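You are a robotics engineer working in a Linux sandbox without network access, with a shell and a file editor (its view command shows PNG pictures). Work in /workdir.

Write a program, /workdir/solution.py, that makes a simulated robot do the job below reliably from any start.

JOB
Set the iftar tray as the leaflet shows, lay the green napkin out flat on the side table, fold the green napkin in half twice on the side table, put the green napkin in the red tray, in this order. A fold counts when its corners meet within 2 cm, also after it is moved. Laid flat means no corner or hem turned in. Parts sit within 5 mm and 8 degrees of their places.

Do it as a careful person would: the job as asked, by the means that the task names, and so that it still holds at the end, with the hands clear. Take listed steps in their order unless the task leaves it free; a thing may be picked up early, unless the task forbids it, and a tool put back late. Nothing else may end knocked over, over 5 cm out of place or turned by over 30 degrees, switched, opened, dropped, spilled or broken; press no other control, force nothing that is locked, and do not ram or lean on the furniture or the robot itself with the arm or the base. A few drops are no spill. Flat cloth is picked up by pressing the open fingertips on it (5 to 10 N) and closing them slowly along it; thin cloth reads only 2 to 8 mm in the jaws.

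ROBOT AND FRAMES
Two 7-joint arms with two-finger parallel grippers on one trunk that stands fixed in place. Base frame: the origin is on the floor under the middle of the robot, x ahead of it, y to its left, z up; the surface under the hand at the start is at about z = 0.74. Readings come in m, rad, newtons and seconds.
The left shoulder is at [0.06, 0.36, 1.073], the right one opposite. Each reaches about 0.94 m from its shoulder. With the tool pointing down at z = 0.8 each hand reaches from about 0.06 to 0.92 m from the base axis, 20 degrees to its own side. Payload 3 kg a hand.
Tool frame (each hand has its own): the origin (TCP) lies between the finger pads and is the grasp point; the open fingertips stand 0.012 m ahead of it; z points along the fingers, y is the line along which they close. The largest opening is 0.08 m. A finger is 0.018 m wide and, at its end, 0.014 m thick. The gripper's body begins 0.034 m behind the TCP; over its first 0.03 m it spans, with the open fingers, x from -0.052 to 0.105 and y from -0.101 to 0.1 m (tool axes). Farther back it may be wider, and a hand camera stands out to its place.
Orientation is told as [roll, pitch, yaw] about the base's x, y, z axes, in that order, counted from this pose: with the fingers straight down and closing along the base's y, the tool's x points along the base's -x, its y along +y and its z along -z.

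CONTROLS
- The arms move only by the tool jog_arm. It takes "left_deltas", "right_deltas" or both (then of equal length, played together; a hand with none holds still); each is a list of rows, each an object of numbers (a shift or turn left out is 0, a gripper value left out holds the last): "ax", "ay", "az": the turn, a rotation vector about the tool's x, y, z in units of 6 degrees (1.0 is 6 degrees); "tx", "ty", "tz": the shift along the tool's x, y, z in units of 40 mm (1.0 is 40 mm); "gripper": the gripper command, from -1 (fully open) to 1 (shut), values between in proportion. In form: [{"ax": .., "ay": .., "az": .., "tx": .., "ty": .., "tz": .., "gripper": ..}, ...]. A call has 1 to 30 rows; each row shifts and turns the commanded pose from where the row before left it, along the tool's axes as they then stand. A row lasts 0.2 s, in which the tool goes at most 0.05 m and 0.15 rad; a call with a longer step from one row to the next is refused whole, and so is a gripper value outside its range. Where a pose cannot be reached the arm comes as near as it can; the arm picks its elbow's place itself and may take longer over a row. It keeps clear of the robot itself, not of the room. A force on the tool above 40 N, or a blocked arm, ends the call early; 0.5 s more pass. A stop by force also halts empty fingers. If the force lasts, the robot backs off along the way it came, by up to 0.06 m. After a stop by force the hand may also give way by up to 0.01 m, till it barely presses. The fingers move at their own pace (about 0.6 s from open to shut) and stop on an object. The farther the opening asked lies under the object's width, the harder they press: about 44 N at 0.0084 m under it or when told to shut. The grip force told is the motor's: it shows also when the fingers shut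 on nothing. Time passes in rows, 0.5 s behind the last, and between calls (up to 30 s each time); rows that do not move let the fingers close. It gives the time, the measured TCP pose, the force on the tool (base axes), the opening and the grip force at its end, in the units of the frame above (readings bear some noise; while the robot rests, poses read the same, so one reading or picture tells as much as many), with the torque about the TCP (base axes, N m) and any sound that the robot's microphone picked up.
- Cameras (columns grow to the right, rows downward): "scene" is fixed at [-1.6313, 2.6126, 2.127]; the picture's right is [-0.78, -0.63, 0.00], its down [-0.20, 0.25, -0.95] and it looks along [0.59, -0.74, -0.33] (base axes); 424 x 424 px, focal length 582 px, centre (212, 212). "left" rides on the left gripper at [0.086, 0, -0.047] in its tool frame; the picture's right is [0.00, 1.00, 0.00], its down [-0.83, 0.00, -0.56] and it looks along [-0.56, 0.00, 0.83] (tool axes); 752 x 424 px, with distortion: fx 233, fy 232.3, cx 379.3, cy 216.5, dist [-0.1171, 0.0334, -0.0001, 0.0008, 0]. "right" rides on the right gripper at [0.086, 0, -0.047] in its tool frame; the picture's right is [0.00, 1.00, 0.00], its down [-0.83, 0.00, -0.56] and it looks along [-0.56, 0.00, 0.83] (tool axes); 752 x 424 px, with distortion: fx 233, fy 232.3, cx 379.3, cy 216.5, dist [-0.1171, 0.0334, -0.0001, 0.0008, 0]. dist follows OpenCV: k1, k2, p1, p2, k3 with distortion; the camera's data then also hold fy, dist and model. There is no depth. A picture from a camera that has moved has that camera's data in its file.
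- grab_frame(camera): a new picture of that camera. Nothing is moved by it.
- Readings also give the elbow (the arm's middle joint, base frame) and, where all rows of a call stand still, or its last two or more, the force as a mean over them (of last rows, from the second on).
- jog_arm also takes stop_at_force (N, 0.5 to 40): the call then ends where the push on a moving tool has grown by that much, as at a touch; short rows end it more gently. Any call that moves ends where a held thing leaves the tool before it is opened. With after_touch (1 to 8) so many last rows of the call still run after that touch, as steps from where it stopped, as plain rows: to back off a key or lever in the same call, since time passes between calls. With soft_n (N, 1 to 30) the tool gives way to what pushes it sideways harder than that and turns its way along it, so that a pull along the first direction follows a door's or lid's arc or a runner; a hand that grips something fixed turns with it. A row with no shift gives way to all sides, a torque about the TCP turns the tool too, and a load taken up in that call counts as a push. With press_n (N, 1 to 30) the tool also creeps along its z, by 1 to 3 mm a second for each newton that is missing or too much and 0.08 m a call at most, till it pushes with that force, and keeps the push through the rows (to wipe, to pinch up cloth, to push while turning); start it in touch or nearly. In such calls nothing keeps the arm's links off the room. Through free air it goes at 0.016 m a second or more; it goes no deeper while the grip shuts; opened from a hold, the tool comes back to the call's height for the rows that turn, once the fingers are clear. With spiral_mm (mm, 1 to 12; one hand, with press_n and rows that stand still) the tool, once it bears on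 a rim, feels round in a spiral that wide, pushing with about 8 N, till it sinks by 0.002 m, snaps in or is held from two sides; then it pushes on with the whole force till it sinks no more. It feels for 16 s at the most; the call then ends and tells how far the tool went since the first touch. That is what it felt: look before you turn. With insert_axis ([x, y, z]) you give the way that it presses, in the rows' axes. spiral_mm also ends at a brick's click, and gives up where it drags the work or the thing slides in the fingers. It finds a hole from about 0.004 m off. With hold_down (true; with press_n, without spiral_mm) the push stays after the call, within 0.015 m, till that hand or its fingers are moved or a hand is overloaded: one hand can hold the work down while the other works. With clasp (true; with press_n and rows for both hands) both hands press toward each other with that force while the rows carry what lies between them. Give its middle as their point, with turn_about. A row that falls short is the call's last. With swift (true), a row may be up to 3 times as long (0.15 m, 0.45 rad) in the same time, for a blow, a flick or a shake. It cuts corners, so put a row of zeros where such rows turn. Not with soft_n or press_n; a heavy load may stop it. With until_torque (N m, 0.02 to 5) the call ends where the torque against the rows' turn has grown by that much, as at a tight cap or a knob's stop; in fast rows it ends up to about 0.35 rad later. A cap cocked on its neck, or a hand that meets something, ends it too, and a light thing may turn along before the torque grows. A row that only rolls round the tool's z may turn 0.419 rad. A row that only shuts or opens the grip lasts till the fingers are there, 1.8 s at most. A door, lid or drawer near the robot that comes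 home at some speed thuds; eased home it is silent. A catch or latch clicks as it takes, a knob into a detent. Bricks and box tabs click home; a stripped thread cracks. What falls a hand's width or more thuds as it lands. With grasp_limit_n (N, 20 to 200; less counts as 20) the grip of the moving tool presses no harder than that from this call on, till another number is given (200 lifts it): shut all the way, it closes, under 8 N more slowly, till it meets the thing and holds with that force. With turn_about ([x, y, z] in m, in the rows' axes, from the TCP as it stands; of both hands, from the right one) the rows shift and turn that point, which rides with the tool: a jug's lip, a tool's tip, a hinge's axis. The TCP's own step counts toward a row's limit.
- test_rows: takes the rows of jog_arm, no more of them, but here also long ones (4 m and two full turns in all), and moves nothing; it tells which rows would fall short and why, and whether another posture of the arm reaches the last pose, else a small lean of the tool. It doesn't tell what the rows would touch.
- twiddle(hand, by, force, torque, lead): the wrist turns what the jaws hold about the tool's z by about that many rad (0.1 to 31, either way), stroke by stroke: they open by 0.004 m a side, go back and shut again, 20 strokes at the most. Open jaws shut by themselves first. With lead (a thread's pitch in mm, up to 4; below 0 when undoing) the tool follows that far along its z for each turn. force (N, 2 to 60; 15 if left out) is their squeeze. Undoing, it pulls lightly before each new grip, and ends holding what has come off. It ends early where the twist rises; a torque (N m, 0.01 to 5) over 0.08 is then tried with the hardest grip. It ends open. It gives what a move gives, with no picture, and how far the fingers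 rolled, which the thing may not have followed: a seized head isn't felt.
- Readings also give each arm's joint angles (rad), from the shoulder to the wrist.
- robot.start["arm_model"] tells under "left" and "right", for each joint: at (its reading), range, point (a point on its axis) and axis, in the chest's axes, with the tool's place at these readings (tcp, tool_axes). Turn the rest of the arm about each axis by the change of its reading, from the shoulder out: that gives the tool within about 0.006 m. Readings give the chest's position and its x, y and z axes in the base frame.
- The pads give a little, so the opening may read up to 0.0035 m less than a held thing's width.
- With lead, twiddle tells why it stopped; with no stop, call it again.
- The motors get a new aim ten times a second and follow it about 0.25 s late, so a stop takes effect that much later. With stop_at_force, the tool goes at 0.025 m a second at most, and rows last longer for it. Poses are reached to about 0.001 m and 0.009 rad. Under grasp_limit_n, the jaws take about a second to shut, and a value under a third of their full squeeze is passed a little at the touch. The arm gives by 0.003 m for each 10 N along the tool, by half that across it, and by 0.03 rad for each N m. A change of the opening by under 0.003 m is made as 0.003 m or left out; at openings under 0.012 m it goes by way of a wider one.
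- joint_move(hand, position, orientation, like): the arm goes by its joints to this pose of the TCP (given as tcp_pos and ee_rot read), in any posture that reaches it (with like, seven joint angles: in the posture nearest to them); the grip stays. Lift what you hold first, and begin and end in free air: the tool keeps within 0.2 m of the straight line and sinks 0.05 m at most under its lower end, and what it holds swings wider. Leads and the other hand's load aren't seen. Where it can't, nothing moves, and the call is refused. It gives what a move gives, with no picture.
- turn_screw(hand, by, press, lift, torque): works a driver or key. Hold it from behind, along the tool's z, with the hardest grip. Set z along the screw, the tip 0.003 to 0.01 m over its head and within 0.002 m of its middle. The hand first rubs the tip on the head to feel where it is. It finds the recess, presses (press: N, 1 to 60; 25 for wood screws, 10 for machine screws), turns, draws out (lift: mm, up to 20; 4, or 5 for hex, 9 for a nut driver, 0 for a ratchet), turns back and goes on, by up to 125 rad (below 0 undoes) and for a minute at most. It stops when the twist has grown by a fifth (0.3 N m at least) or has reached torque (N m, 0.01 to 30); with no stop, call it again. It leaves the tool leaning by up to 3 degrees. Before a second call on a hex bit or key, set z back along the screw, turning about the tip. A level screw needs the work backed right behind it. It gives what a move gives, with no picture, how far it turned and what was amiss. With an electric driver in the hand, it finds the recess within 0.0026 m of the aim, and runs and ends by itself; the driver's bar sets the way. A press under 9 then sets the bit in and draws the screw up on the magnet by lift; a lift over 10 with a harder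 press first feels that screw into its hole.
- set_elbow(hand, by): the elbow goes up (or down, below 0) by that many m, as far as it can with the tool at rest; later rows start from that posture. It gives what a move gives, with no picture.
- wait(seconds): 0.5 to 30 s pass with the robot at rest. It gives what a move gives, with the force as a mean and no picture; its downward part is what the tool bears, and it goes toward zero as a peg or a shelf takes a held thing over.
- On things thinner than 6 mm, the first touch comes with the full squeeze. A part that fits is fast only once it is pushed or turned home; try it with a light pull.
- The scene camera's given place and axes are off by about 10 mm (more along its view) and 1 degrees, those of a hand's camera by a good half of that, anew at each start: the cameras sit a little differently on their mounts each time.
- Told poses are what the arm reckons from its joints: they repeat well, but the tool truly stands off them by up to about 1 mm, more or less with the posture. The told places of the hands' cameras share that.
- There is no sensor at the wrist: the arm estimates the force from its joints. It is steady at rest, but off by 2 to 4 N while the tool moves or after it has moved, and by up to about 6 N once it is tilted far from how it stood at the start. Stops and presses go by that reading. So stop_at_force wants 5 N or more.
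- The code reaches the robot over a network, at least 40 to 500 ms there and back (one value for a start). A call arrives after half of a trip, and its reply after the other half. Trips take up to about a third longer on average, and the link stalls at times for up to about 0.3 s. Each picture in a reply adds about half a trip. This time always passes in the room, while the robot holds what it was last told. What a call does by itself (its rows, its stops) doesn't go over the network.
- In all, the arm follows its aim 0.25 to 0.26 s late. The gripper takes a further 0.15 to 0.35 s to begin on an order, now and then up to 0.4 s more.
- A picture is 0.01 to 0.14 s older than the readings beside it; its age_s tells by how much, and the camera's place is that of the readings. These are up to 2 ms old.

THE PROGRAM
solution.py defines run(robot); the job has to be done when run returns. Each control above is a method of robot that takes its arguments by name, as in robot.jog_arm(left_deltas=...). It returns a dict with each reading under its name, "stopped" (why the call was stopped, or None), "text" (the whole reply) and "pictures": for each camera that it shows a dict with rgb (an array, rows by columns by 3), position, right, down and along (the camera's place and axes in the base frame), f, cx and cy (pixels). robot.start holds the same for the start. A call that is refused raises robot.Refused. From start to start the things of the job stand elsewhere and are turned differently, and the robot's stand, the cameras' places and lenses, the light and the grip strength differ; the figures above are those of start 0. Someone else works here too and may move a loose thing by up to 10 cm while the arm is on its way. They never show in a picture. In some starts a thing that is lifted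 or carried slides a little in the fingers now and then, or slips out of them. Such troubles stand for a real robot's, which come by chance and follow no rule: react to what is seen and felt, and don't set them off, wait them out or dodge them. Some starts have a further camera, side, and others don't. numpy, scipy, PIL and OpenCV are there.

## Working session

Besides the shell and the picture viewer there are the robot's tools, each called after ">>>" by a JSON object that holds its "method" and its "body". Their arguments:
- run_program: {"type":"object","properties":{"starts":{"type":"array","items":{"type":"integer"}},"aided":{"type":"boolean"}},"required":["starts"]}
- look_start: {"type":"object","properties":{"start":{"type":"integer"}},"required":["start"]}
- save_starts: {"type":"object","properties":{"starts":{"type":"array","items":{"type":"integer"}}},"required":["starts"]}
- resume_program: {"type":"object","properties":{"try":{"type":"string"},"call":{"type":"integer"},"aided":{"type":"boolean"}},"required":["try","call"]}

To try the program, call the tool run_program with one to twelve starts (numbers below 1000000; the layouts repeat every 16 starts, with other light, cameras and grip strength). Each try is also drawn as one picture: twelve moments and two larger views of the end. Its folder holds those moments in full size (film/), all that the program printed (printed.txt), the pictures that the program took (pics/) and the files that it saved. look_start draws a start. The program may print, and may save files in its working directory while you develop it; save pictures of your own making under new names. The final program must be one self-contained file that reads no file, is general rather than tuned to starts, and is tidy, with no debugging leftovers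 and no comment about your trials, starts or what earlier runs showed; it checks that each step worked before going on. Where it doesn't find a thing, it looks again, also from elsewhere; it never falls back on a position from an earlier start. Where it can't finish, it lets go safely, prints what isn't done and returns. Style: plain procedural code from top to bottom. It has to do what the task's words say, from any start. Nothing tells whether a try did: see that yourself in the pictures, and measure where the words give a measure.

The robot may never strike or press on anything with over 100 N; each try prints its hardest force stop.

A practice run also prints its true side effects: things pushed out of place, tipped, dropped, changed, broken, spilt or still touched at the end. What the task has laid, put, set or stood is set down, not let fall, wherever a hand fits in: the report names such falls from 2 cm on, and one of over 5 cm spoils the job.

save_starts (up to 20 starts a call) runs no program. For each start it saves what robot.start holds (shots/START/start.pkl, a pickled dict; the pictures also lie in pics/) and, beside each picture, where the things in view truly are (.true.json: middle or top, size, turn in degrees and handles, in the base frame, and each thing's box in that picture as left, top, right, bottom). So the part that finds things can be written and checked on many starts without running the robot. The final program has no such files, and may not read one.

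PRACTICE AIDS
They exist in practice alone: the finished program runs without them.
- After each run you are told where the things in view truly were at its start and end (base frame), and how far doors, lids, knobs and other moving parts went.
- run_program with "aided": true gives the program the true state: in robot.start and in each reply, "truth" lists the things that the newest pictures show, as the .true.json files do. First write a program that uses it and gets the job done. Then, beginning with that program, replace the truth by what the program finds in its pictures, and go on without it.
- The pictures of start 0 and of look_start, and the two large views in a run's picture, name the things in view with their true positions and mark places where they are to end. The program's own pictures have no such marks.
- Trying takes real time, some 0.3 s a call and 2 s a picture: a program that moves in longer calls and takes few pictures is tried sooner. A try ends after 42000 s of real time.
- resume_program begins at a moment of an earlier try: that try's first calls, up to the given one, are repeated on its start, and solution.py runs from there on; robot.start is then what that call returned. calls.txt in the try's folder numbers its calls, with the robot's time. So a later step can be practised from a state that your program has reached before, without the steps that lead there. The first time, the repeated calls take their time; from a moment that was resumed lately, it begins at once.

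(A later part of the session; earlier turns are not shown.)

>>> {"method": "run_program", "body": {"starts": [49,55,61,63,54,57,59,51,53,56,62,68], "aided": true}}

```text
start 49: the program ran to its end; ended at 56 s after 57 calls; force stops 0; side effects: none; picture: runs/091_start49/film.png
truly, at the start (base frame, m): red tray middle [0.529, -0.245, 0.748], turned -99.0 degrees; steel coaster middle [0.523, -0.606, 0.755], turned 19.0 degrees; tea glass middle [0.67, -0.584, 0.794], turned -171.0 degrees; glass cover middle [0.64, -0.466, 0.766], turned -90.0 degrees; date bowl middle [0.539, -0.449, 0.762], turned 81.0 degrees; date middle [0.387, -0.608, 0.753], turned 82.0 degrees; date middle [0.45, -0.442, 0.759], turned 133.0 degrees; date middle [0.412, -0.56, 0.759], turned 8.0 degrees; green napkin middle [0.53, -0.015, 0.754], its own corners [[0.491, -0.026, 0.741], [0.456, 0.033, 0.757], [0.534, 0.103, 0.77], [0.599, -0.123, 0.741]], 36% lying open; side table top [0.725, -0.265, 0.74], turned -90.0 degrees; red tray top [0.475, -0.237, 0.744], turned -99.0 degrees; wooden board middle [0.53, -0.51, 0.745], turned -90.0 degrees; iftar tray leaflet middle [0.834, -0.257, 0.873], turned -86.0 degrees
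truly, at the end (base frame, m): red tray middle [0.529, -0.245, 0.748], turned -99.0 degrees; steel coaster middle [0.523, -0.606, 0.755], turned 19.0 degrees; tea glass middle [0.67, -0.584, 0.794], turned -171.0 degrees; glass cover middle [0.64, -0.466, 0.766], turned -90.0 degrees; date bowl middle [0.539, -0.449, 0.762], turned 81.0 degrees; date middle [0.387, -0.608, 0.753], turned 82.0 degrees; date middle [0.45, -0.442, 0.759], turned 133.0 degrees; date middle [0.412, -0.56, 0.759], turned 8.0 degrees; green napkin middle [0.53, -0.015, 0.754], its own corners [[0.491, -0.026, 0.741], [0.456, 0.033, 0.757], [0.534, 0.103, 0.77], [0.599, -0.123, 0.741]], 36% lying open; side table top [0.725, -0.265, 0.74], turned -90.0 degrees; red tray top [0.475, -0.237, 0.744], turned -99.0 degrees; wooden board middle [0.53, -0.51, 0.745], turned -90.0 degrees; iftar tray leaflet middle [0.834, -0.257, 0.873], turned -86.0 degrees

start 55: the program ran to its end; ended at 94 s after 62 calls; force stops 0; side effects: none; picture: runs/091_start55/film.png
truly, at the start (base frame, m): red tray middle [0.411, -0.118, 0.748], turned 91.0 degrees; steel coaster middle [0.45, -0.431, 0.758], turned -92.0 degrees; tea glass middle [0.535, -0.434, 0.794], turned -92.0 degrees; glass cover middle [0.589, -0.326, 0.763], turned -159.0 degrees; date bowl middle [0.426, -0.34, 0.762], turned 2.0 degrees; date middle [0.342, -0.369, 0.759], turned -143.0 degrees; date middle [0.386, -0.431, 0.759], turned 66.0 degrees; date middle [0.286, -0.462, 0.759], turned 92.0 degrees; green napkin middle [0.437, 0.111, 0.756], its own corners [[0.398, 0.093, 0.741], [0.369, 0.162, 0.743], [0.489, 0.256, 0.741], [0.49, 0.006, 0.747]], 36% lying open; side table top [0.625,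 -0.165, 0.74], turned -90.0 degrees; red tray top [0.466, -0.117, 0.744], turned 91.0 degrees; iftar tray leaflet middle [0.802, -0.202, 0.873], turned -109.0 degrees; wooden board middle [0.426, -0.388, 0.745], turned -92.0 degrees
truly, at the end (base frame, m): red tray middle [0.411, -0.118, 0.748], turned 91.0 degrees; steel coaster middle [0.45, -0.431, 0.758], turned -92.0 degrees; tea glass middle [0.535, -0.434, 0.794], turned -92.0 degrees; glass cover middle [0.589, -0.326, 0.763], turned -159.0 degrees; date bowl middle [0.426, -0.34, 0.762], turned 2.0 degrees; date middle [0.342, -0.369, 0.759], turned -143.0 degrees; date middle [0.386, -0.431, 0.759], turned 66.0 degrees; date middle [0.286, -0.462, 0.759], turned 92.0 degrees; green napkin middle [0.437, 0.111, 0.756], its own corners [[0.398, 0.093, 0.741], [0.369, 0.162, 0.743], [0.489, 0.256, 0.741], [0.49, 0.006, 0.747]], 36% lying open; side table top [0.625, -0.165, 0.74], turned -90.0 degrees; red tray top [0.466, -0.117, 0.744], turned 91.0 degrees; wooden board middle [0.426, -0.388, 0.745], turned -92.0 degrees; iftar tray leaflet middle [0.802, -0.202, 0.873], turned -109.0 degrees

start 61: the program ran to its end; ended at 61 s after 58 calls; force stops 0; side effects: none; picture: runs/091_start61/film.png
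truly, at the start (base frame, m): red tray middle [0.542, -0.252, 0.748], turned -103.0 degrees; steel coaster middle [0.549, -0.569, 0.758], turned 93.0 degrees; tea glass middle [0.775, -0.566, 0.767], turned -96.0 degrees; glass cover middle [0.655, -0.454, 0.766], turned 57.0 degrees; date bowl middle [0.495, -0.474, 0.762], turned -90.0 degrees; date middle [0.395, -0.453, 0.759], turned 132.0 degrees; date middle [0.457, -0.583, 0.759], turned -96.0 degrees; date middle [0.405, -0.591, 0.759], turned -169.0 degrees; green napkin middle [0.573, -0.024, 0.754], its own corners [[0.533, -0.035, 0.741], [0.499, 0.034, 0.75], [0.552, 0.049, 0.742], [0.637, -0.142, 0.741]], 33% lying open; side table top [0.725, -0.265, 0.74], turned -90.0 degrees; red tray top [0.489, -0.239, 0.744], turned -103.0 degrees; wooden board middle [0.53, -0.51, 0.745], turned -90.0 degrees; iftar tray leaflet middle [0.88, -0.309, 0.873], turned -89.0 degrees
truly, at the end (base frame, m): red tray middle [0.542, -0.252, 0.748], turned -103.0 degrees; steel coaster middle [0.549, -0.569, 0.758], turned 93.0 degrees; tea glass middle [0.775, -0.566, 0.767], turned -96.0 degrees; glass cover middle [0.655, -0.454, 0.766], turned 57.0 degrees; date bowl middle [0.495, -0.474, 0.762], turned -90.0 degrees; date middle [0.395, -0.453, 0.759], turned 132.0 degrees; date middle [0.457, -0.583, 0.759], turned -96.0 degrees; date middle [0.405, -0.591, 0.759], turned -169.0 degrees; green napkin middle [0.573, -0.024, 0.754], its own corners [[0.533, -0.035, 0.741], [0.499, 0.034, 0.75], [0.552, 0.049, 0.742], [0.637, -0.142, 0.741]], 33% lying open; side table top [0.725, -0.265, 0.74], turned -90.0 degrees; red tray top [0.489, -0.239, 0.744], turned -103.0 degrees; wooden board middle [0.53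, -0.51, 0.745], turned -90.0 degrees; iftar tray leaflet middle [0.88, -0.309, 0.873], turned -89.0 degrees

start 63: the program ran to its end; ended at 66 s after 59 calls; force stops 0; side effects: none; picture: runs/091_start63/film.png
truly, at the start (base frame, m): red tray middle [0.434, -0.162, 0.748], turned -91.0 degrees; steel coaster middle [0.456, -0.497, 0.758], turned -114.0 degrees; tea glass middle [0.561, -0.529, 0.784], turned -168.0 degrees; glass cover middle [0.565, -0.384, 0.766], turned 6.0 degrees; date bowl middle [0.405, -0.377, 0.762], turned -92.0 degrees; date middle [0.392, -0.511, 0.749], turned 21.0 degrees; date middle [0.482, -0.37, 0.759], turned 81.0 degrees; green napkin middle [0.504, 0.138, 0.754], its own corners [[0.462, 0.109, 0.74], [0.419, 0.164, 0.749], [0.537, 0.28, 0.741], [0.601, 0.047, 0.743]], 39% lying open; side table top [0.625, -0.165, 0.74], turned -90.0 degrees; red tray top [0.379, -0.161, 0.744], turned -91.0 degrees; iftar tray leaflet middle [0.732, -0.181, 0.873], turned -87.0 degrees; wooden board middle [0.439, -0.415, 0.745], turned -92.0 degrees
truly, at the end (base frame, m): red tray middle [0.434, -0.162, 0.748], turned -91.0 degrees; steel coaster middle [0.456, -0.497, 0.758], turned -114.0 degrees; tea glass middle [0.561, -0.529, 0.784], turned -168.0 degrees; glass cover middle [0.565, -0.384, 0.766], turned 6.0 degrees; date bowl middle [0.405, -0.377, 0.762], turned -92.0 degrees; date middle [0.296, -0.325, 0.759], turned -41.0 degrees; date middle [0.392, -0.511, 0.749], turned 21.0 degrees; date middle [0.482, -0.37, 0.759], turned 81.0 degrees; green napkin middle [0.504, 0.138, 0.754], its own corners [[0.462, 0.109, 0.74], [0.419, 0.164, 0.749], [0.537, 0.28, 0.741], [0.601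, 0.047, 0.743]], 39% lying open; side table top [0.625, -0.165, 0.74], turned -90.0 degrees; red tray top [0.379, -0.161, 0.744], turned -91.0 degrees; wooden board middle [0.439, -0.415, 0.745], turned -92.0 degrees; iftar tray leaflet middle [0.732, -0.181, 0.873], turned -87.0 degrees

start 54: the program ran to its end; ended at 86 s after 59 calls; force stops 0; side effects: none; picture: runs/091_start54/film.png
truly, at the start (base frame, m): red tray middle [0.49, -0.126, 0.748], turned 171.0 degrees; steel coaster middle [0.455, -0.452, 0.758], turned -90.0 degrees; tea glass middle [0.549, -0.493, 0.794], turned 101.0 degrees; glass cover middle [0.557, -0.357, 0.766], turned -63.0 degrees; date bowl middle [0.284, -0.314, 0.76], turned 87.0 degrees; date middle [0.379, -0.453, 0.759], turned -9.0 degrees; date middle [0.36, -0.513, 0.749], turned -130.0 degrees; green napkin middle [0.407, 0.13, 0.757], its own corners [[0.372, 0.108, 0.741], [0.372, 0.176, 0.786], [0.378, 0.209, 0.741], [0.488, 0.058, 0.741]], 29% lying open; side table top [0.625, -0.165, 0.74], turned -90.0 degrees; red tray top [0.498, -0.071, 0.744], turned 171.0 degrees; iftar tray leaflet middle [0.794, -0.206, 0.873], turned -84.0 degrees; wooden board middle [0.43, -0.41, 0.745], turned -90.0 degrees
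truly, at the end (base frame, m): red tray middle [0.49, -0.126, 0.748], turned 171.0 degrees; steel coaster middle [0.455, -0.452, 0.758], turned -90.0 degrees; tea glass middle [0.549, -0.493, 0.794], turned 101.0 degrees; glass cover middle [0.557, -0.357, 0.766], turned -63.0 degrees; date bowl middle [0.284, -0.314, 0.76], turned 87.0 degrees; date middle [0.379, -0.453, 0.759], turned -9.0 degrees; date middle [0.36, -0.513, 0.749], turned -130.0 degrees; date middle [0.284, -0.423, 0.759], turned 14.0 degrees; green napkin middle [0.407, 0.13, 0.757], its own corners [[0.372, 0.108, 0.741], [0.372, 0.176, 0.786], [0.378, 0.209, 0.741], [0.488, 0.058, 0.741]], 29% lying open; side table top [0.625, -0.165, 0.74], turned -90.0 degrees; red tray top [0.498, -0.071, 0.744], turned 171.0 degrees; iftar tray leaflet middle [0.794, -0.206, 0.873], turned -84.0 degrees; wooden board middle [0.43, -0.41, 0.745], turned -90.0 degrees

start 57: the program ran to its end; ended at 59 s after 59 calls; force stops 0; side effects: none; picture: runs/091_start57/film.png
truly, at the start (base frame, m): red tray middle [0.464, 0.047, 0.748], turned -85.0 degrees; steel coaster middle [0.437, -0.306, 0.755], turned 102.0 degrees; tea glass middle [0.65, -0.343, 0.767], turned 63.0 degrees; glass cover middle [0.593, -0.177, 0.763], turned 58.0 degrees; date bowl middle [0.325, -0.202, 0.762], turned 91.0 degrees; date middle [0.484, -0.164, 0.759], turned -14.0 degrees; date middle [0.285, -0.126, 0.759], turned 85.0 degrees; date middle [0.296, -0.326, 0.749], turned -22.0 degrees; green napkin middle [0.424, 0.277, 0.756], its own corners [[0.399, 0.246, 0.741], [0.338, 0.263, 0.75], [0.368, 0.312, 0.744], [0.532, 0.223, 0.741]], 30% lying open; side table top [0.625,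 0.035, 0.74], turned -90.0 degrees; red tray top [0.409, 0.043, 0.744], turned -85.0 degrees; wooden board middle [0.43, -0.21, 0.745], turned -90.0 degrees; iftar tray leaflet middle [0.795, -0.025, 0.873], turned -88.0 degrees
truly, at the end (base frame, m): red tray middle [0.464, 0.047, 0.748], turned -85.0 degrees; steel coaster middle [0.437, -0.306, 0.755], turned 102.0 degrees; tea glass middle [0.65, -0.343, 0.767], turned 63.0 degrees; glass cover middle [0.593, -0.177, 0.763], turned 58.0 degrees; date bowl middle [0.325, -0.202, 0.762], turned 91.0 degrees; date middle [0.484, -0.164, 0.759], turned -14.0 degrees; date middle [0.285, -0.126, 0.759], turned 85.0 degrees; date middle [0.296, -0.326, 0.749], turned -22.0 degrees; green napkin middle [0.424, 0.277, 0.756], its own corners [[0.399, 0.246, 0.741], [0.338, 0.263, 0.75], [0.368, 0.312, 0.744], [0.532, 0.223, 0.741]], 30% lying open; side table top [0.625, 0.035, 0.74], turned -90.0 degrees; red tray top [0.409, 0.043, 0.744], turned -85.0 degrees; wooden board middle [0.43, -0.21, 0.745], turned -90.0 degrees; iftar tray leaflet middle [0.795, -0.025, 0.873], turned -88.0 degrees

start 59: the program ran to its end; ended at 63 s after 63 calls; force stops 0; side effects: none; picture: runs/091_start59/film.png
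truly, at the start (base frame, m): red tray middle [0.449, -0.175, 0.748], turned -76.0 degrees; steel coaster middle [0.458, -0.521, 0.758], turned 47.0 degrees; tea glass middle [0.664, -0.572, 0.767], turned -109.0 degrees; glass cover middle [0.54, -0.416, 0.766], turned -90.0 degrees; date bowl middle [0.395, -0.424, 0.762], turned -90.0 degrees; date middle [0.318, -0.574, 0.749], turned 21.0 degrees; date middle [0.468, -0.438, 0.759], turned -91.0 degrees; date middle [0.37, -0.563, 0.749], turned -49.0 degrees; green napkin middle [0.503, 0.018, 0.756], its own corners [[0.466, -0.006, 0.741], [0.437, 0.068, 0.748], [0.461, 0.075, 0.761], [0.6, -0.071, 0.746]], 33% lying open; side table top [0.625, -0.215, 0.74], turned -90.0 degrees; red tray top [0.395, -0.189, 0.744], turned -76.0 degrees; wooden board middle [0.43, -0.46, 0.745], turned -90.0 degrees; iftar tray leaflet middle [0.788, -0.217, 0.873], turned -87.0 degrees
truly, at the end (base frame, m): red tray middle [0.449, -0.175, 0.748], turned -76.0 degrees; steel coaster middle [0.458, -0.521, 0.758], turned 47.0 degrees; tea glass middle [0.664, -0.572, 0.767], turned -109.0 degrees; glass cover middle [0.54, -0.416, 0.766], turned -90.0 degrees; date bowl middle [0.395, -0.424, 0.762], turned -90.0 degrees; date middle [0.318, -0.574, 0.749], turned 21.0 degrees; date middle [0.468, -0.438, 0.759], turned -91.0 degrees; date middle [0.37, -0.563, 0.749], turned -49.0 degrees; green napkin middle [0.503, 0.018, 0.756], its own corners [[0.466, -0.006, 0.741], [0.437, 0.068, 0.748], [0.461, 0.075, 0.761], [0.6, -0.071, 0.746]], 33% lying open; side table top [0.625, -0.215, 0.74], turned -90.0 degrees; red tray top [0.395, -0.189, 0.744], turned -76.0 degrees; wooden board middle [0.43, -0.46, 0.745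], turned -90.0 degrees; iftar tray leaflet middle [0.788, -0.217, 0.873], turned -87.0 degrees

start 51: the program ran to its end; ended at 62 s after 61 calls; force stops 0; side effects: none; picture: runs/091_start51/film.png
truly, at the start (base frame, m): red tray middle [0.422, -0.032, 0.748], turned 81.0 degrees; steel coaster middle [0.473, -0.321, 0.758], turned -86.0 degrees; tea glass middle [0.585, -0.429, 0.784], turned 171.0 degrees; glass cover middle [0.567, -0.225, 0.766], turned -114.0 degrees; date bowl middle [0.366, -0.252, 0.762], turned -86.0 degrees; date middle [0.482, -0.234, 0.759], turned -19.0 degrees; green napkin middle [0.476, 0.158, 0.759], its own corners [[0.447, 0.129, 0.741], [0.393, 0.172, 0.756], [0.443, 0.205, 0.754], [0.563, 0.099, 0.743]], 27% lying open; side table top [0.625, -0.065, 0.74], turned -90.0 degrees; red tray top [0.476, -0.041, 0.744], turned 81.0 degrees; iftar tray leaflet middle [0.801, -0.1, 0.873], turned -79.0 degrees; wooden board middle [0.446, -0.281, 0.745], turned -86.0 degrees
truly, at the end (base frame, m): red tray middle [0.422, -0.032, 0.748], turned 81.0 degrees; steel coaster middle [0.473, -0.321, 0.758], turned -86.0 degrees; tea glass middle [0.585, -0.429, 0.784], turned 171.0 degrees; glass cover middle [0.567, -0.225, 0.766], turned -114.0 degrees; date bowl middle [0.366, -0.252, 0.762], turned -86.0 degrees; date middle [0.265, -0.238, 0.749], turned -84.0 degrees; date middle [0.482, -0.234, 0.759], turned -19.0 degrees; date middle [0.272, -0.334, 0.749], turned -85.0 degrees; green napkin middle [0.476, 0.158, 0.759], its own corners [[0.447, 0.129, 0.741], [0.393, 0.172, 0.756], [0.443, 0.205, 0.754], [0.563, 0.099, 0.743]], 27% lying open; side table top [0.625, -0.065,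 0.74], turned -90.0 degrees; red tray top [0.476, -0.041, 0.744], turned 81.0 degrees; wooden board middle [0.446, -0.281, 0.745], turned -86.0 degrees; iftar tray leaflet middle [0.801, -0.1, 0.873], turned -79.0 degrees

start 53: the program ran to its end; ended at 69 s after 59 calls; force stops 0; side effects: none; picture: runs/091_start53/film.png
truly, at the start (base frame, m): red tray middle [0.45, -0.042, 0.748], turned -88.0 degrees; steel coaster middle [0.444, -0.369, 0.758], turned -22.0 degrees; tea glass middle [0.675, -0.387, 0.784], turned 54.0 degrees; glass cover middle [0.561, -0.3, 0.766], turned -125.0 degrees; date bowl middle [0.389, -0.271, 0.762], turned -88.0 degrees; date middle [0.371, -0.348, 0.759], turned -80.0 degrees; date middle [0.274, -0.237, 0.759], turned 17.0 degrees; date middle [0.29, -0.389, 0.759], turned -37.0 degrees; green napkin middle [0.5, 0.237, 0.756], its own corners [[0.465, 0.217, 0.741], [0.434, 0.24, 0.756], [0.456, 0.281, 0.754], [0.594, 0.204, 0.741]], 28% lying open; side table top [0.625, -0.065, 0.74], turned -90.0 degrees; red tray top [0.395, -0.045, 0.744], turned -88.0 degrees; iftar tray leaflet middle [0.779, -0.093, 0.873], turned -102.0 degrees; wooden board middle [0.425, -0.305, 0.745], turned -88.0 degrees
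truly, at the end (base frame, m): red tray middle [0.45, -0.042, 0.748], turned -88.0 degrees; steel coaster middle [0.444, -0.369, 0.758], turned -22.0 degrees; tea glass middle [0.675, -0.387, 0.784], turned 54.0 degrees; glass cover middle [0.561, -0.3, 0.766], turned -125.0 degrees; date bowl middle [0.389, -0.271, 0.762], turned -88.0 degrees; date middle [0.371, -0.348, 0.759], turned -80.0 degrees; date middle [0.274, -0.237, 0.759], turned 17.0 degrees; date middle [0.29, -0.389, 0.759], turned -37.0 degrees; green napkin middle [0.5, 0.237, 0.756], its own corners [[0.465, 0.217, 0.741], [0.434, 0.24, 0.756], [0.456, 0.281, 0.754], [0.594, 0.204, 0.741]], 28% lying open; side table top [0.625, -0.065, 0.74], turned -90.0 degrees; red tray top [0.395, -0.045, 0.744], turned -88.0 degrees; wooden board middle [0.425, -0.305, 0.745], turned -88.0 degrees; iftar tray leaflet middle [0.779, -0.093, 0.873], turned -102.0 degrees

start 56: the program ran to its end; ended at 83 s after 60 calls; force stops 0; side effects: none; picture: runs/091_start56/film.png
truly, at the start (base frame, m): red tray middle [0.537, -0.228, 0.748], turned 118.0 degrees; steel coaster middle [0.549, -0.602, 0.756], turned 141.0 degrees; tea glass middle [0.761, -0.572, 0.767], turned -96.0 degrees; glass cover middle [0.635, -0.462, 0.766], turned -88.0 degrees; date bowl middle [0.533, -0.478, 0.762], turned 122.0 degrees; date middle [0.435, -0.446, 0.759], turned 55.0 degrees; date middle [0.349, -0.554, 0.749], turned 52.0 degrees; date middle [0.444, -0.562, 0.759], turned 6.0 degrees; green napkin middle [0.525, -0.003, 0.755], its own corners [[0.494, -0.027, 0.741], [0.475, 0.029, 0.78], [0.474, 0.06, 0.745], [0.62, -0.059, 0.759]], 29% lying open; side table top [0.725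, -0.265, 0.74], turned -90.0 degrees; red tray top [0.586, -0.202, 0.744], turned 118.0 degrees; wooden board middle [0.526, -0.51, 0.745], turned -88.0 degrees; iftar tray leaflet middle [0.901, -0.309, 0.873], turned -94.0 degrees
truly, at the end (base frame, m): red tray middle [0.537, -0.228, 0.748], turned 118.0 degrees; steel coaster middle [0.549, -0.602, 0.756], turned 141.0 degrees; tea glass middle [0.761, -0.572, 0.767], turned -96.0 degrees; glass cover middle [0.635, -0.462, 0.766], turned -88.0 degrees; date bowl middle [0.533, -0.478, 0.762], turned 122.0 degrees; date middle [0.435, -0.446, 0.759], turned 55.0 degrees; date middle [0.349, -0.554, 0.749], turned 52.0 degrees; date middle [0.444, -0.562, 0.759], turned 6.0 degrees; green napkin middle [0.525, -0.003, 0.755], its own corners [[0.494, -0.027, 0.741], [0.475, 0.029, 0.78], [0.474, 0.06, 0.745], [0.62, -0.059, 0.759]], 29% lying open; side table top [0.725, -0.265, 0.74], turned -90.0 degrees; red tray top [0.586, -0.202, 0.744], turned 118.0 degrees; wooden board middle [0.526, -0.51, 0.745], turned -88.0 degrees; iftar tray leaflet middle [0.901, -0.309, 0.873], turned -94.0 degrees

start 62: the program ran to its end; ended at 71 s after 59 calls; force stops 0; side effects: none; picture: runs/091_start62/film.png
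truly, at the start (base frame, m): red tray middle [0.447, -0.119, 0.748], turned 80.0 degrees; steel coaster middle [0.418, -0.474, 0.758], turned 15.0 degrees; tea glass middle [0.58, -0.568, 0.767], turned -167.0 degrees; glass cover middle [0.542, -0.32, 0.766], turned -70.0 degrees; date bowl middle [0.443, -0.34, 0.762], turned -87.0 degrees; date middle [0.339, -0.339, 0.759], turned -17.0 degrees; date middle [0.344, -0.387, 0.759], turned 45.0 degrees; date middle [0.283, -0.368, 0.759], turned -149.0 degrees; green napkin middle [0.475, 0.08, 0.754], its own corners [[0.442, 0.048, 0.741], [0.401, 0.113, 0.741], [0.484, 0.233, 0.741], [0.555, -0.013, 0.741]], 37% lying open; side table top [0.625, -0.165, 0.74], turned -90.0 degrees; red tray top [0.501, -0.129, 0.744], turned 80.0 degrees; iftar tray leaflet middle [0.763, -0.214, 0.873], turned -88.0 degrees; wooden board middle [0.429, -0.397, 0.745], turned -93.0 degrees
truly, at the end (base frame, m): red tray middle [0.447, -0.119, 0.748], turned 80.0 degrees; steel coaster middle [0.418, -0.474, 0.758], turned 15.0 degrees; tea glass middle [0.58, -0.568, 0.767], turned -167.0 degrees; glass cover middle [0.542, -0.32, 0.766], turned -70.0 degrees; date bowl middle [0.443, -0.34, 0.762], turned -87.0 degrees; date middle [0.339, -0.339, 0.759], turned -17.0 degrees; date middle [0.344, -0.387, 0.759], turned 45.0 degrees; date middle [0.283, -0.368, 0.759], turned -149.0 degrees; green napkin middle [0.475, 0.08, 0.754], its own corners [[0.442, 0.048, 0.741], [0.401, 0.113, 0.741], [0.484, 0.233, 0.741], [0.555, -0.013, 0.741]], 37% lying open; side table top [0.625, -0.165, 0.74], turned -90.0 degrees; red tray top [0.501, -0.129, 0.744], turned 80.0 degrees; wooden board middle [0.429, -0.397, 0.745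], turned -93.0 degrees; iftar tray leaflet middle [0.763, -0.214, 0.873], turned -88.0 degrees

start 68: the program ran to its end; ended at 57 s after 59 calls; force stops 0; side effects: none; picture: runs/091_start68/film.png
truly, at the start (base frame, m): red tray middle [0.424, -0.219, 0.748], turned -97.0 degrees; steel coaster middle [0.376, -0.582, 0.758], turned 56.0 degrees; tea glass middle [0.663, -0.561, 0.767], turned -85.0 degrees; glass cover middle [0.543, -0.46, 0.766], turned -90.0 degrees; date bowl middle [0.398, -0.469, 0.762], turned -90.0 degrees; date middle [0.294, -0.461, 0.759], turned -115.0 degrees; date middle [0.449, -0.606, 0.749], turned 149.0 degrees; date middle [0.479, -0.473, 0.759], turned 92.0 degrees; green napkin middle [0.398, 0.035, 0.757], its own corners [[0.36, 0.022, 0.741], [0.319, 0.079, 0.743], [0.37, 0.103, 0.759], [0.468, -0.062, 0.741]], 31% lying open; side table top [0.625, -0.265, 0.74], turned -90.0 degrees; red tray top [0.369, -0.213, 0.744], turned -97.0 degrees; wooden board middle [0.433, -0.504, 0.745], turned -90.0 degrees; iftar tray leaflet middle [0.768, -0.273, 0.873], turned -100.0 degrees
truly, at the end (base frame, m): red tray middle [0.424, -0.219, 0.748], turned -97.0 degrees; steel coaster middle [0.376, -0.582, 0.758], turned 56.0 degrees; tea glass middle [0.663, -0.561, 0.767], turned -85.0 degrees; glass cover middle [0.543, -0.46, 0.766], turned -90.0 degrees; date bowl middle [0.398, -0.469, 0.762], turned -90.0 degrees; date middle [0.294, -0.461, 0.759], turned -115.0 degrees; date middle [0.449, -0.606, 0.749], turned 149.0 degrees; date middle [0.479, -0.473, 0.759], turned 92.0 degrees; green napkin middle [0.398, 0.035, 0.757], its own corners [[0.36, 0.022, 0.741], [0.319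, 0.079, 0.743], [0.37, 0.103, 0.759], [0.468, -0.062, 0.741]], 31% lying open; side table top [0.625, -0.265, 0.74], turned -90.0 degrees; red tray top [0.369, -0.213, 0.744], turned -97.0 degrees; wooden board middle [0.433, -0.504, 0.745], turned -90.0 degrees; iftar tray leaflet middle [0.768, -0.273, 0.873], turned -100.0 degrees
```

```bash
cd /workdir; grep -h -A8 EXC runs/091_start49/log.txt | head -30; grep -n "def spy_tray" -A45 exp/common.py; cat exp/e24.py
```

```text
EXC KeyError('board') [('main', 2224), ('_go', 2228), ('set_tray', 1372), ('attempt', 37), ('g', 2170), ('set_next_part', 1331), ('loose_parts', 1075), ('g', 2170), ('survey', 1052), ('find_board', 973), ('g', 2170), ('ref', 2182), ('show', 2154)]
112:def spy_tray():
113-    spy_elbow()
114-    def ref(r,views,*a):
115-        who=traceback.extract_stack()[-3].name
116-        if who not in('find_parts','measured','<genexpr>'): print('   fit',who,len(views),show(r))
117-    wrapf('refine',ref); wrapf('measured',ref)
118-    wrapf('survey',lambda *a:print('survey',' | '.join(show(p) for p in S['loose'])))
119-    wrapf('set_fingers',lambda r,h,*a:rep(h,'   fingers'))
120-    wrapf('set_next_part',lambda *a:(print('SET',len(S['set']),'call',S['robot'].n),tray_truth(),slim('set'+str(S['robot'].n))))
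121-    wrapf('look_round',lambda *a:(print('room',S['robot'].n,S['tray'],S['table'],S['wall'],[(t['top'][0]-.409,t['top'][1]+.6185) for t in tr('side table')[:1]],[(t['centre'],t['yaw']) for t in tr('red tray') if 'centre' in t]),slim('room')))
122-def seen(n,*a):
123-    F,sd,ms=rectangle_of(n); o=f"   area {n['area']/0.09:.3f} {int(n['whole'])} {F.round(3)} {(sd*1000).round()} {(ms*1000).round()} blunt {1000*bluntness(n):.0f} flat {int(lies_flat(n))} folded {int(lies_folded(n))}"
124-    if tr('green napkin'):
125-        t=tr('green napkin')[0]; C=np.array(t['own_corners']); o+=f" TRUE open {t['lies_open']} top {t['top_z']} dist {sorted(int(1000*np.linalg.norm(a-b)) for a,b in itertools.combinations(C,2))}"
126-    print(o); slim('nap'+str(S['robot'].n))
127-def spy_cloth():
128-    spy('see_napkin',seen); spy('pinch',lambda r,P,*a:[rep(h,'   ') for h in P]); spy('lowest_tip',lambda *a:tr('green napkin') and nap()); wrapf('side_corners',cands)
129-    wrapf('shut_on_cloth',lambda r,h:corner_offsets('shut '+h)); spy_grasps()
130-    for n in ('lift_napkin','take_lowest_corner','take_side_corner','lay_flat','fold_once','fold_again','slide_over_edge','take_crease','put_in_tray','free_the_hands'): spy(n,lambda *a:(jts(),tr('green napkin') and nap()))
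131-class Enough(Exception): pass
132-def cands(r,*a):
133-    C=(np.array(tr('green napkin')[0]['own_corners'])-pose('left')[0])@turn(UP,angles_of('left',pose('left')[1])[0]) if tr('green napkin') else np.zeros((1,3))
134-    print('   rel',(C*1000).round().astype(int).tolist())
135-    print('   cands',*[f"{w:.2f} {(c*1000).round().astype(int)} h{heading(g):.0f} e{1000*np.linalg.norm(C-c,axis=1).min():.0f};" for w,c,g in r[:4] if w>.3])
136-def spy_grasps():
137-    f=wing_grasps
138-    def g(V):
139-        r=list(f(V))
140-        if r: c,y,u,co,w=min(r,key=lambda x:x[0]); print(f"   chosen cost {c:.2f} yaw {y:.0f} final {u} {(co*1000).round().astype(int)} askew {wrap(heading(w)+y-100):.0f} sense {np.sign(np.cross(w,co)[2]):.0f}")
141-        return r
142-    globals()['wing_grasps']=g
143-def corner_offsets(tag):
144-    if tr('green napkin'):
145-        C=np.array(tr('green napkin')[0]['own_corners'])
146-        print('  ',tag,*[f"{h} {(min((C-pose(h)[0])@pose(h)[1],key=np.linalg.norm)*1000).round().astype(int)} gap {gap(h)}" for h in HANDS],'span',np.linalg.norm(pose('left')[0]-pose('right')[0]).round(3))
def main(robot):
    global spread,put_back,free_the_hands
    spy_tray(); spy_cloth(); s0=spread; p0=put_back; f0=free_the_hands; count={'s':0,'p':0,'f':0}
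    def limit(k,n):
        count[k]+=1
        if count[k]>n: raise Enough
    def spread(*a): limit('s',5); s0(*a)
    def put_back(): limit('p',5); p0()
    def free_the_hands(): limit('f',7); f0()
    real=S['robot']; truth=S['truth']
    class Keep(dict): pass
    _go()
    tray_truth()
def _go():
    done=set()
    if any(attempt(look_round) for _ in range(3)) and set_tray():
        done.add(SET); see_to_napkin(done)
        for hand in HANDS: attempt(park,hand)
    print('DONE',done)
```

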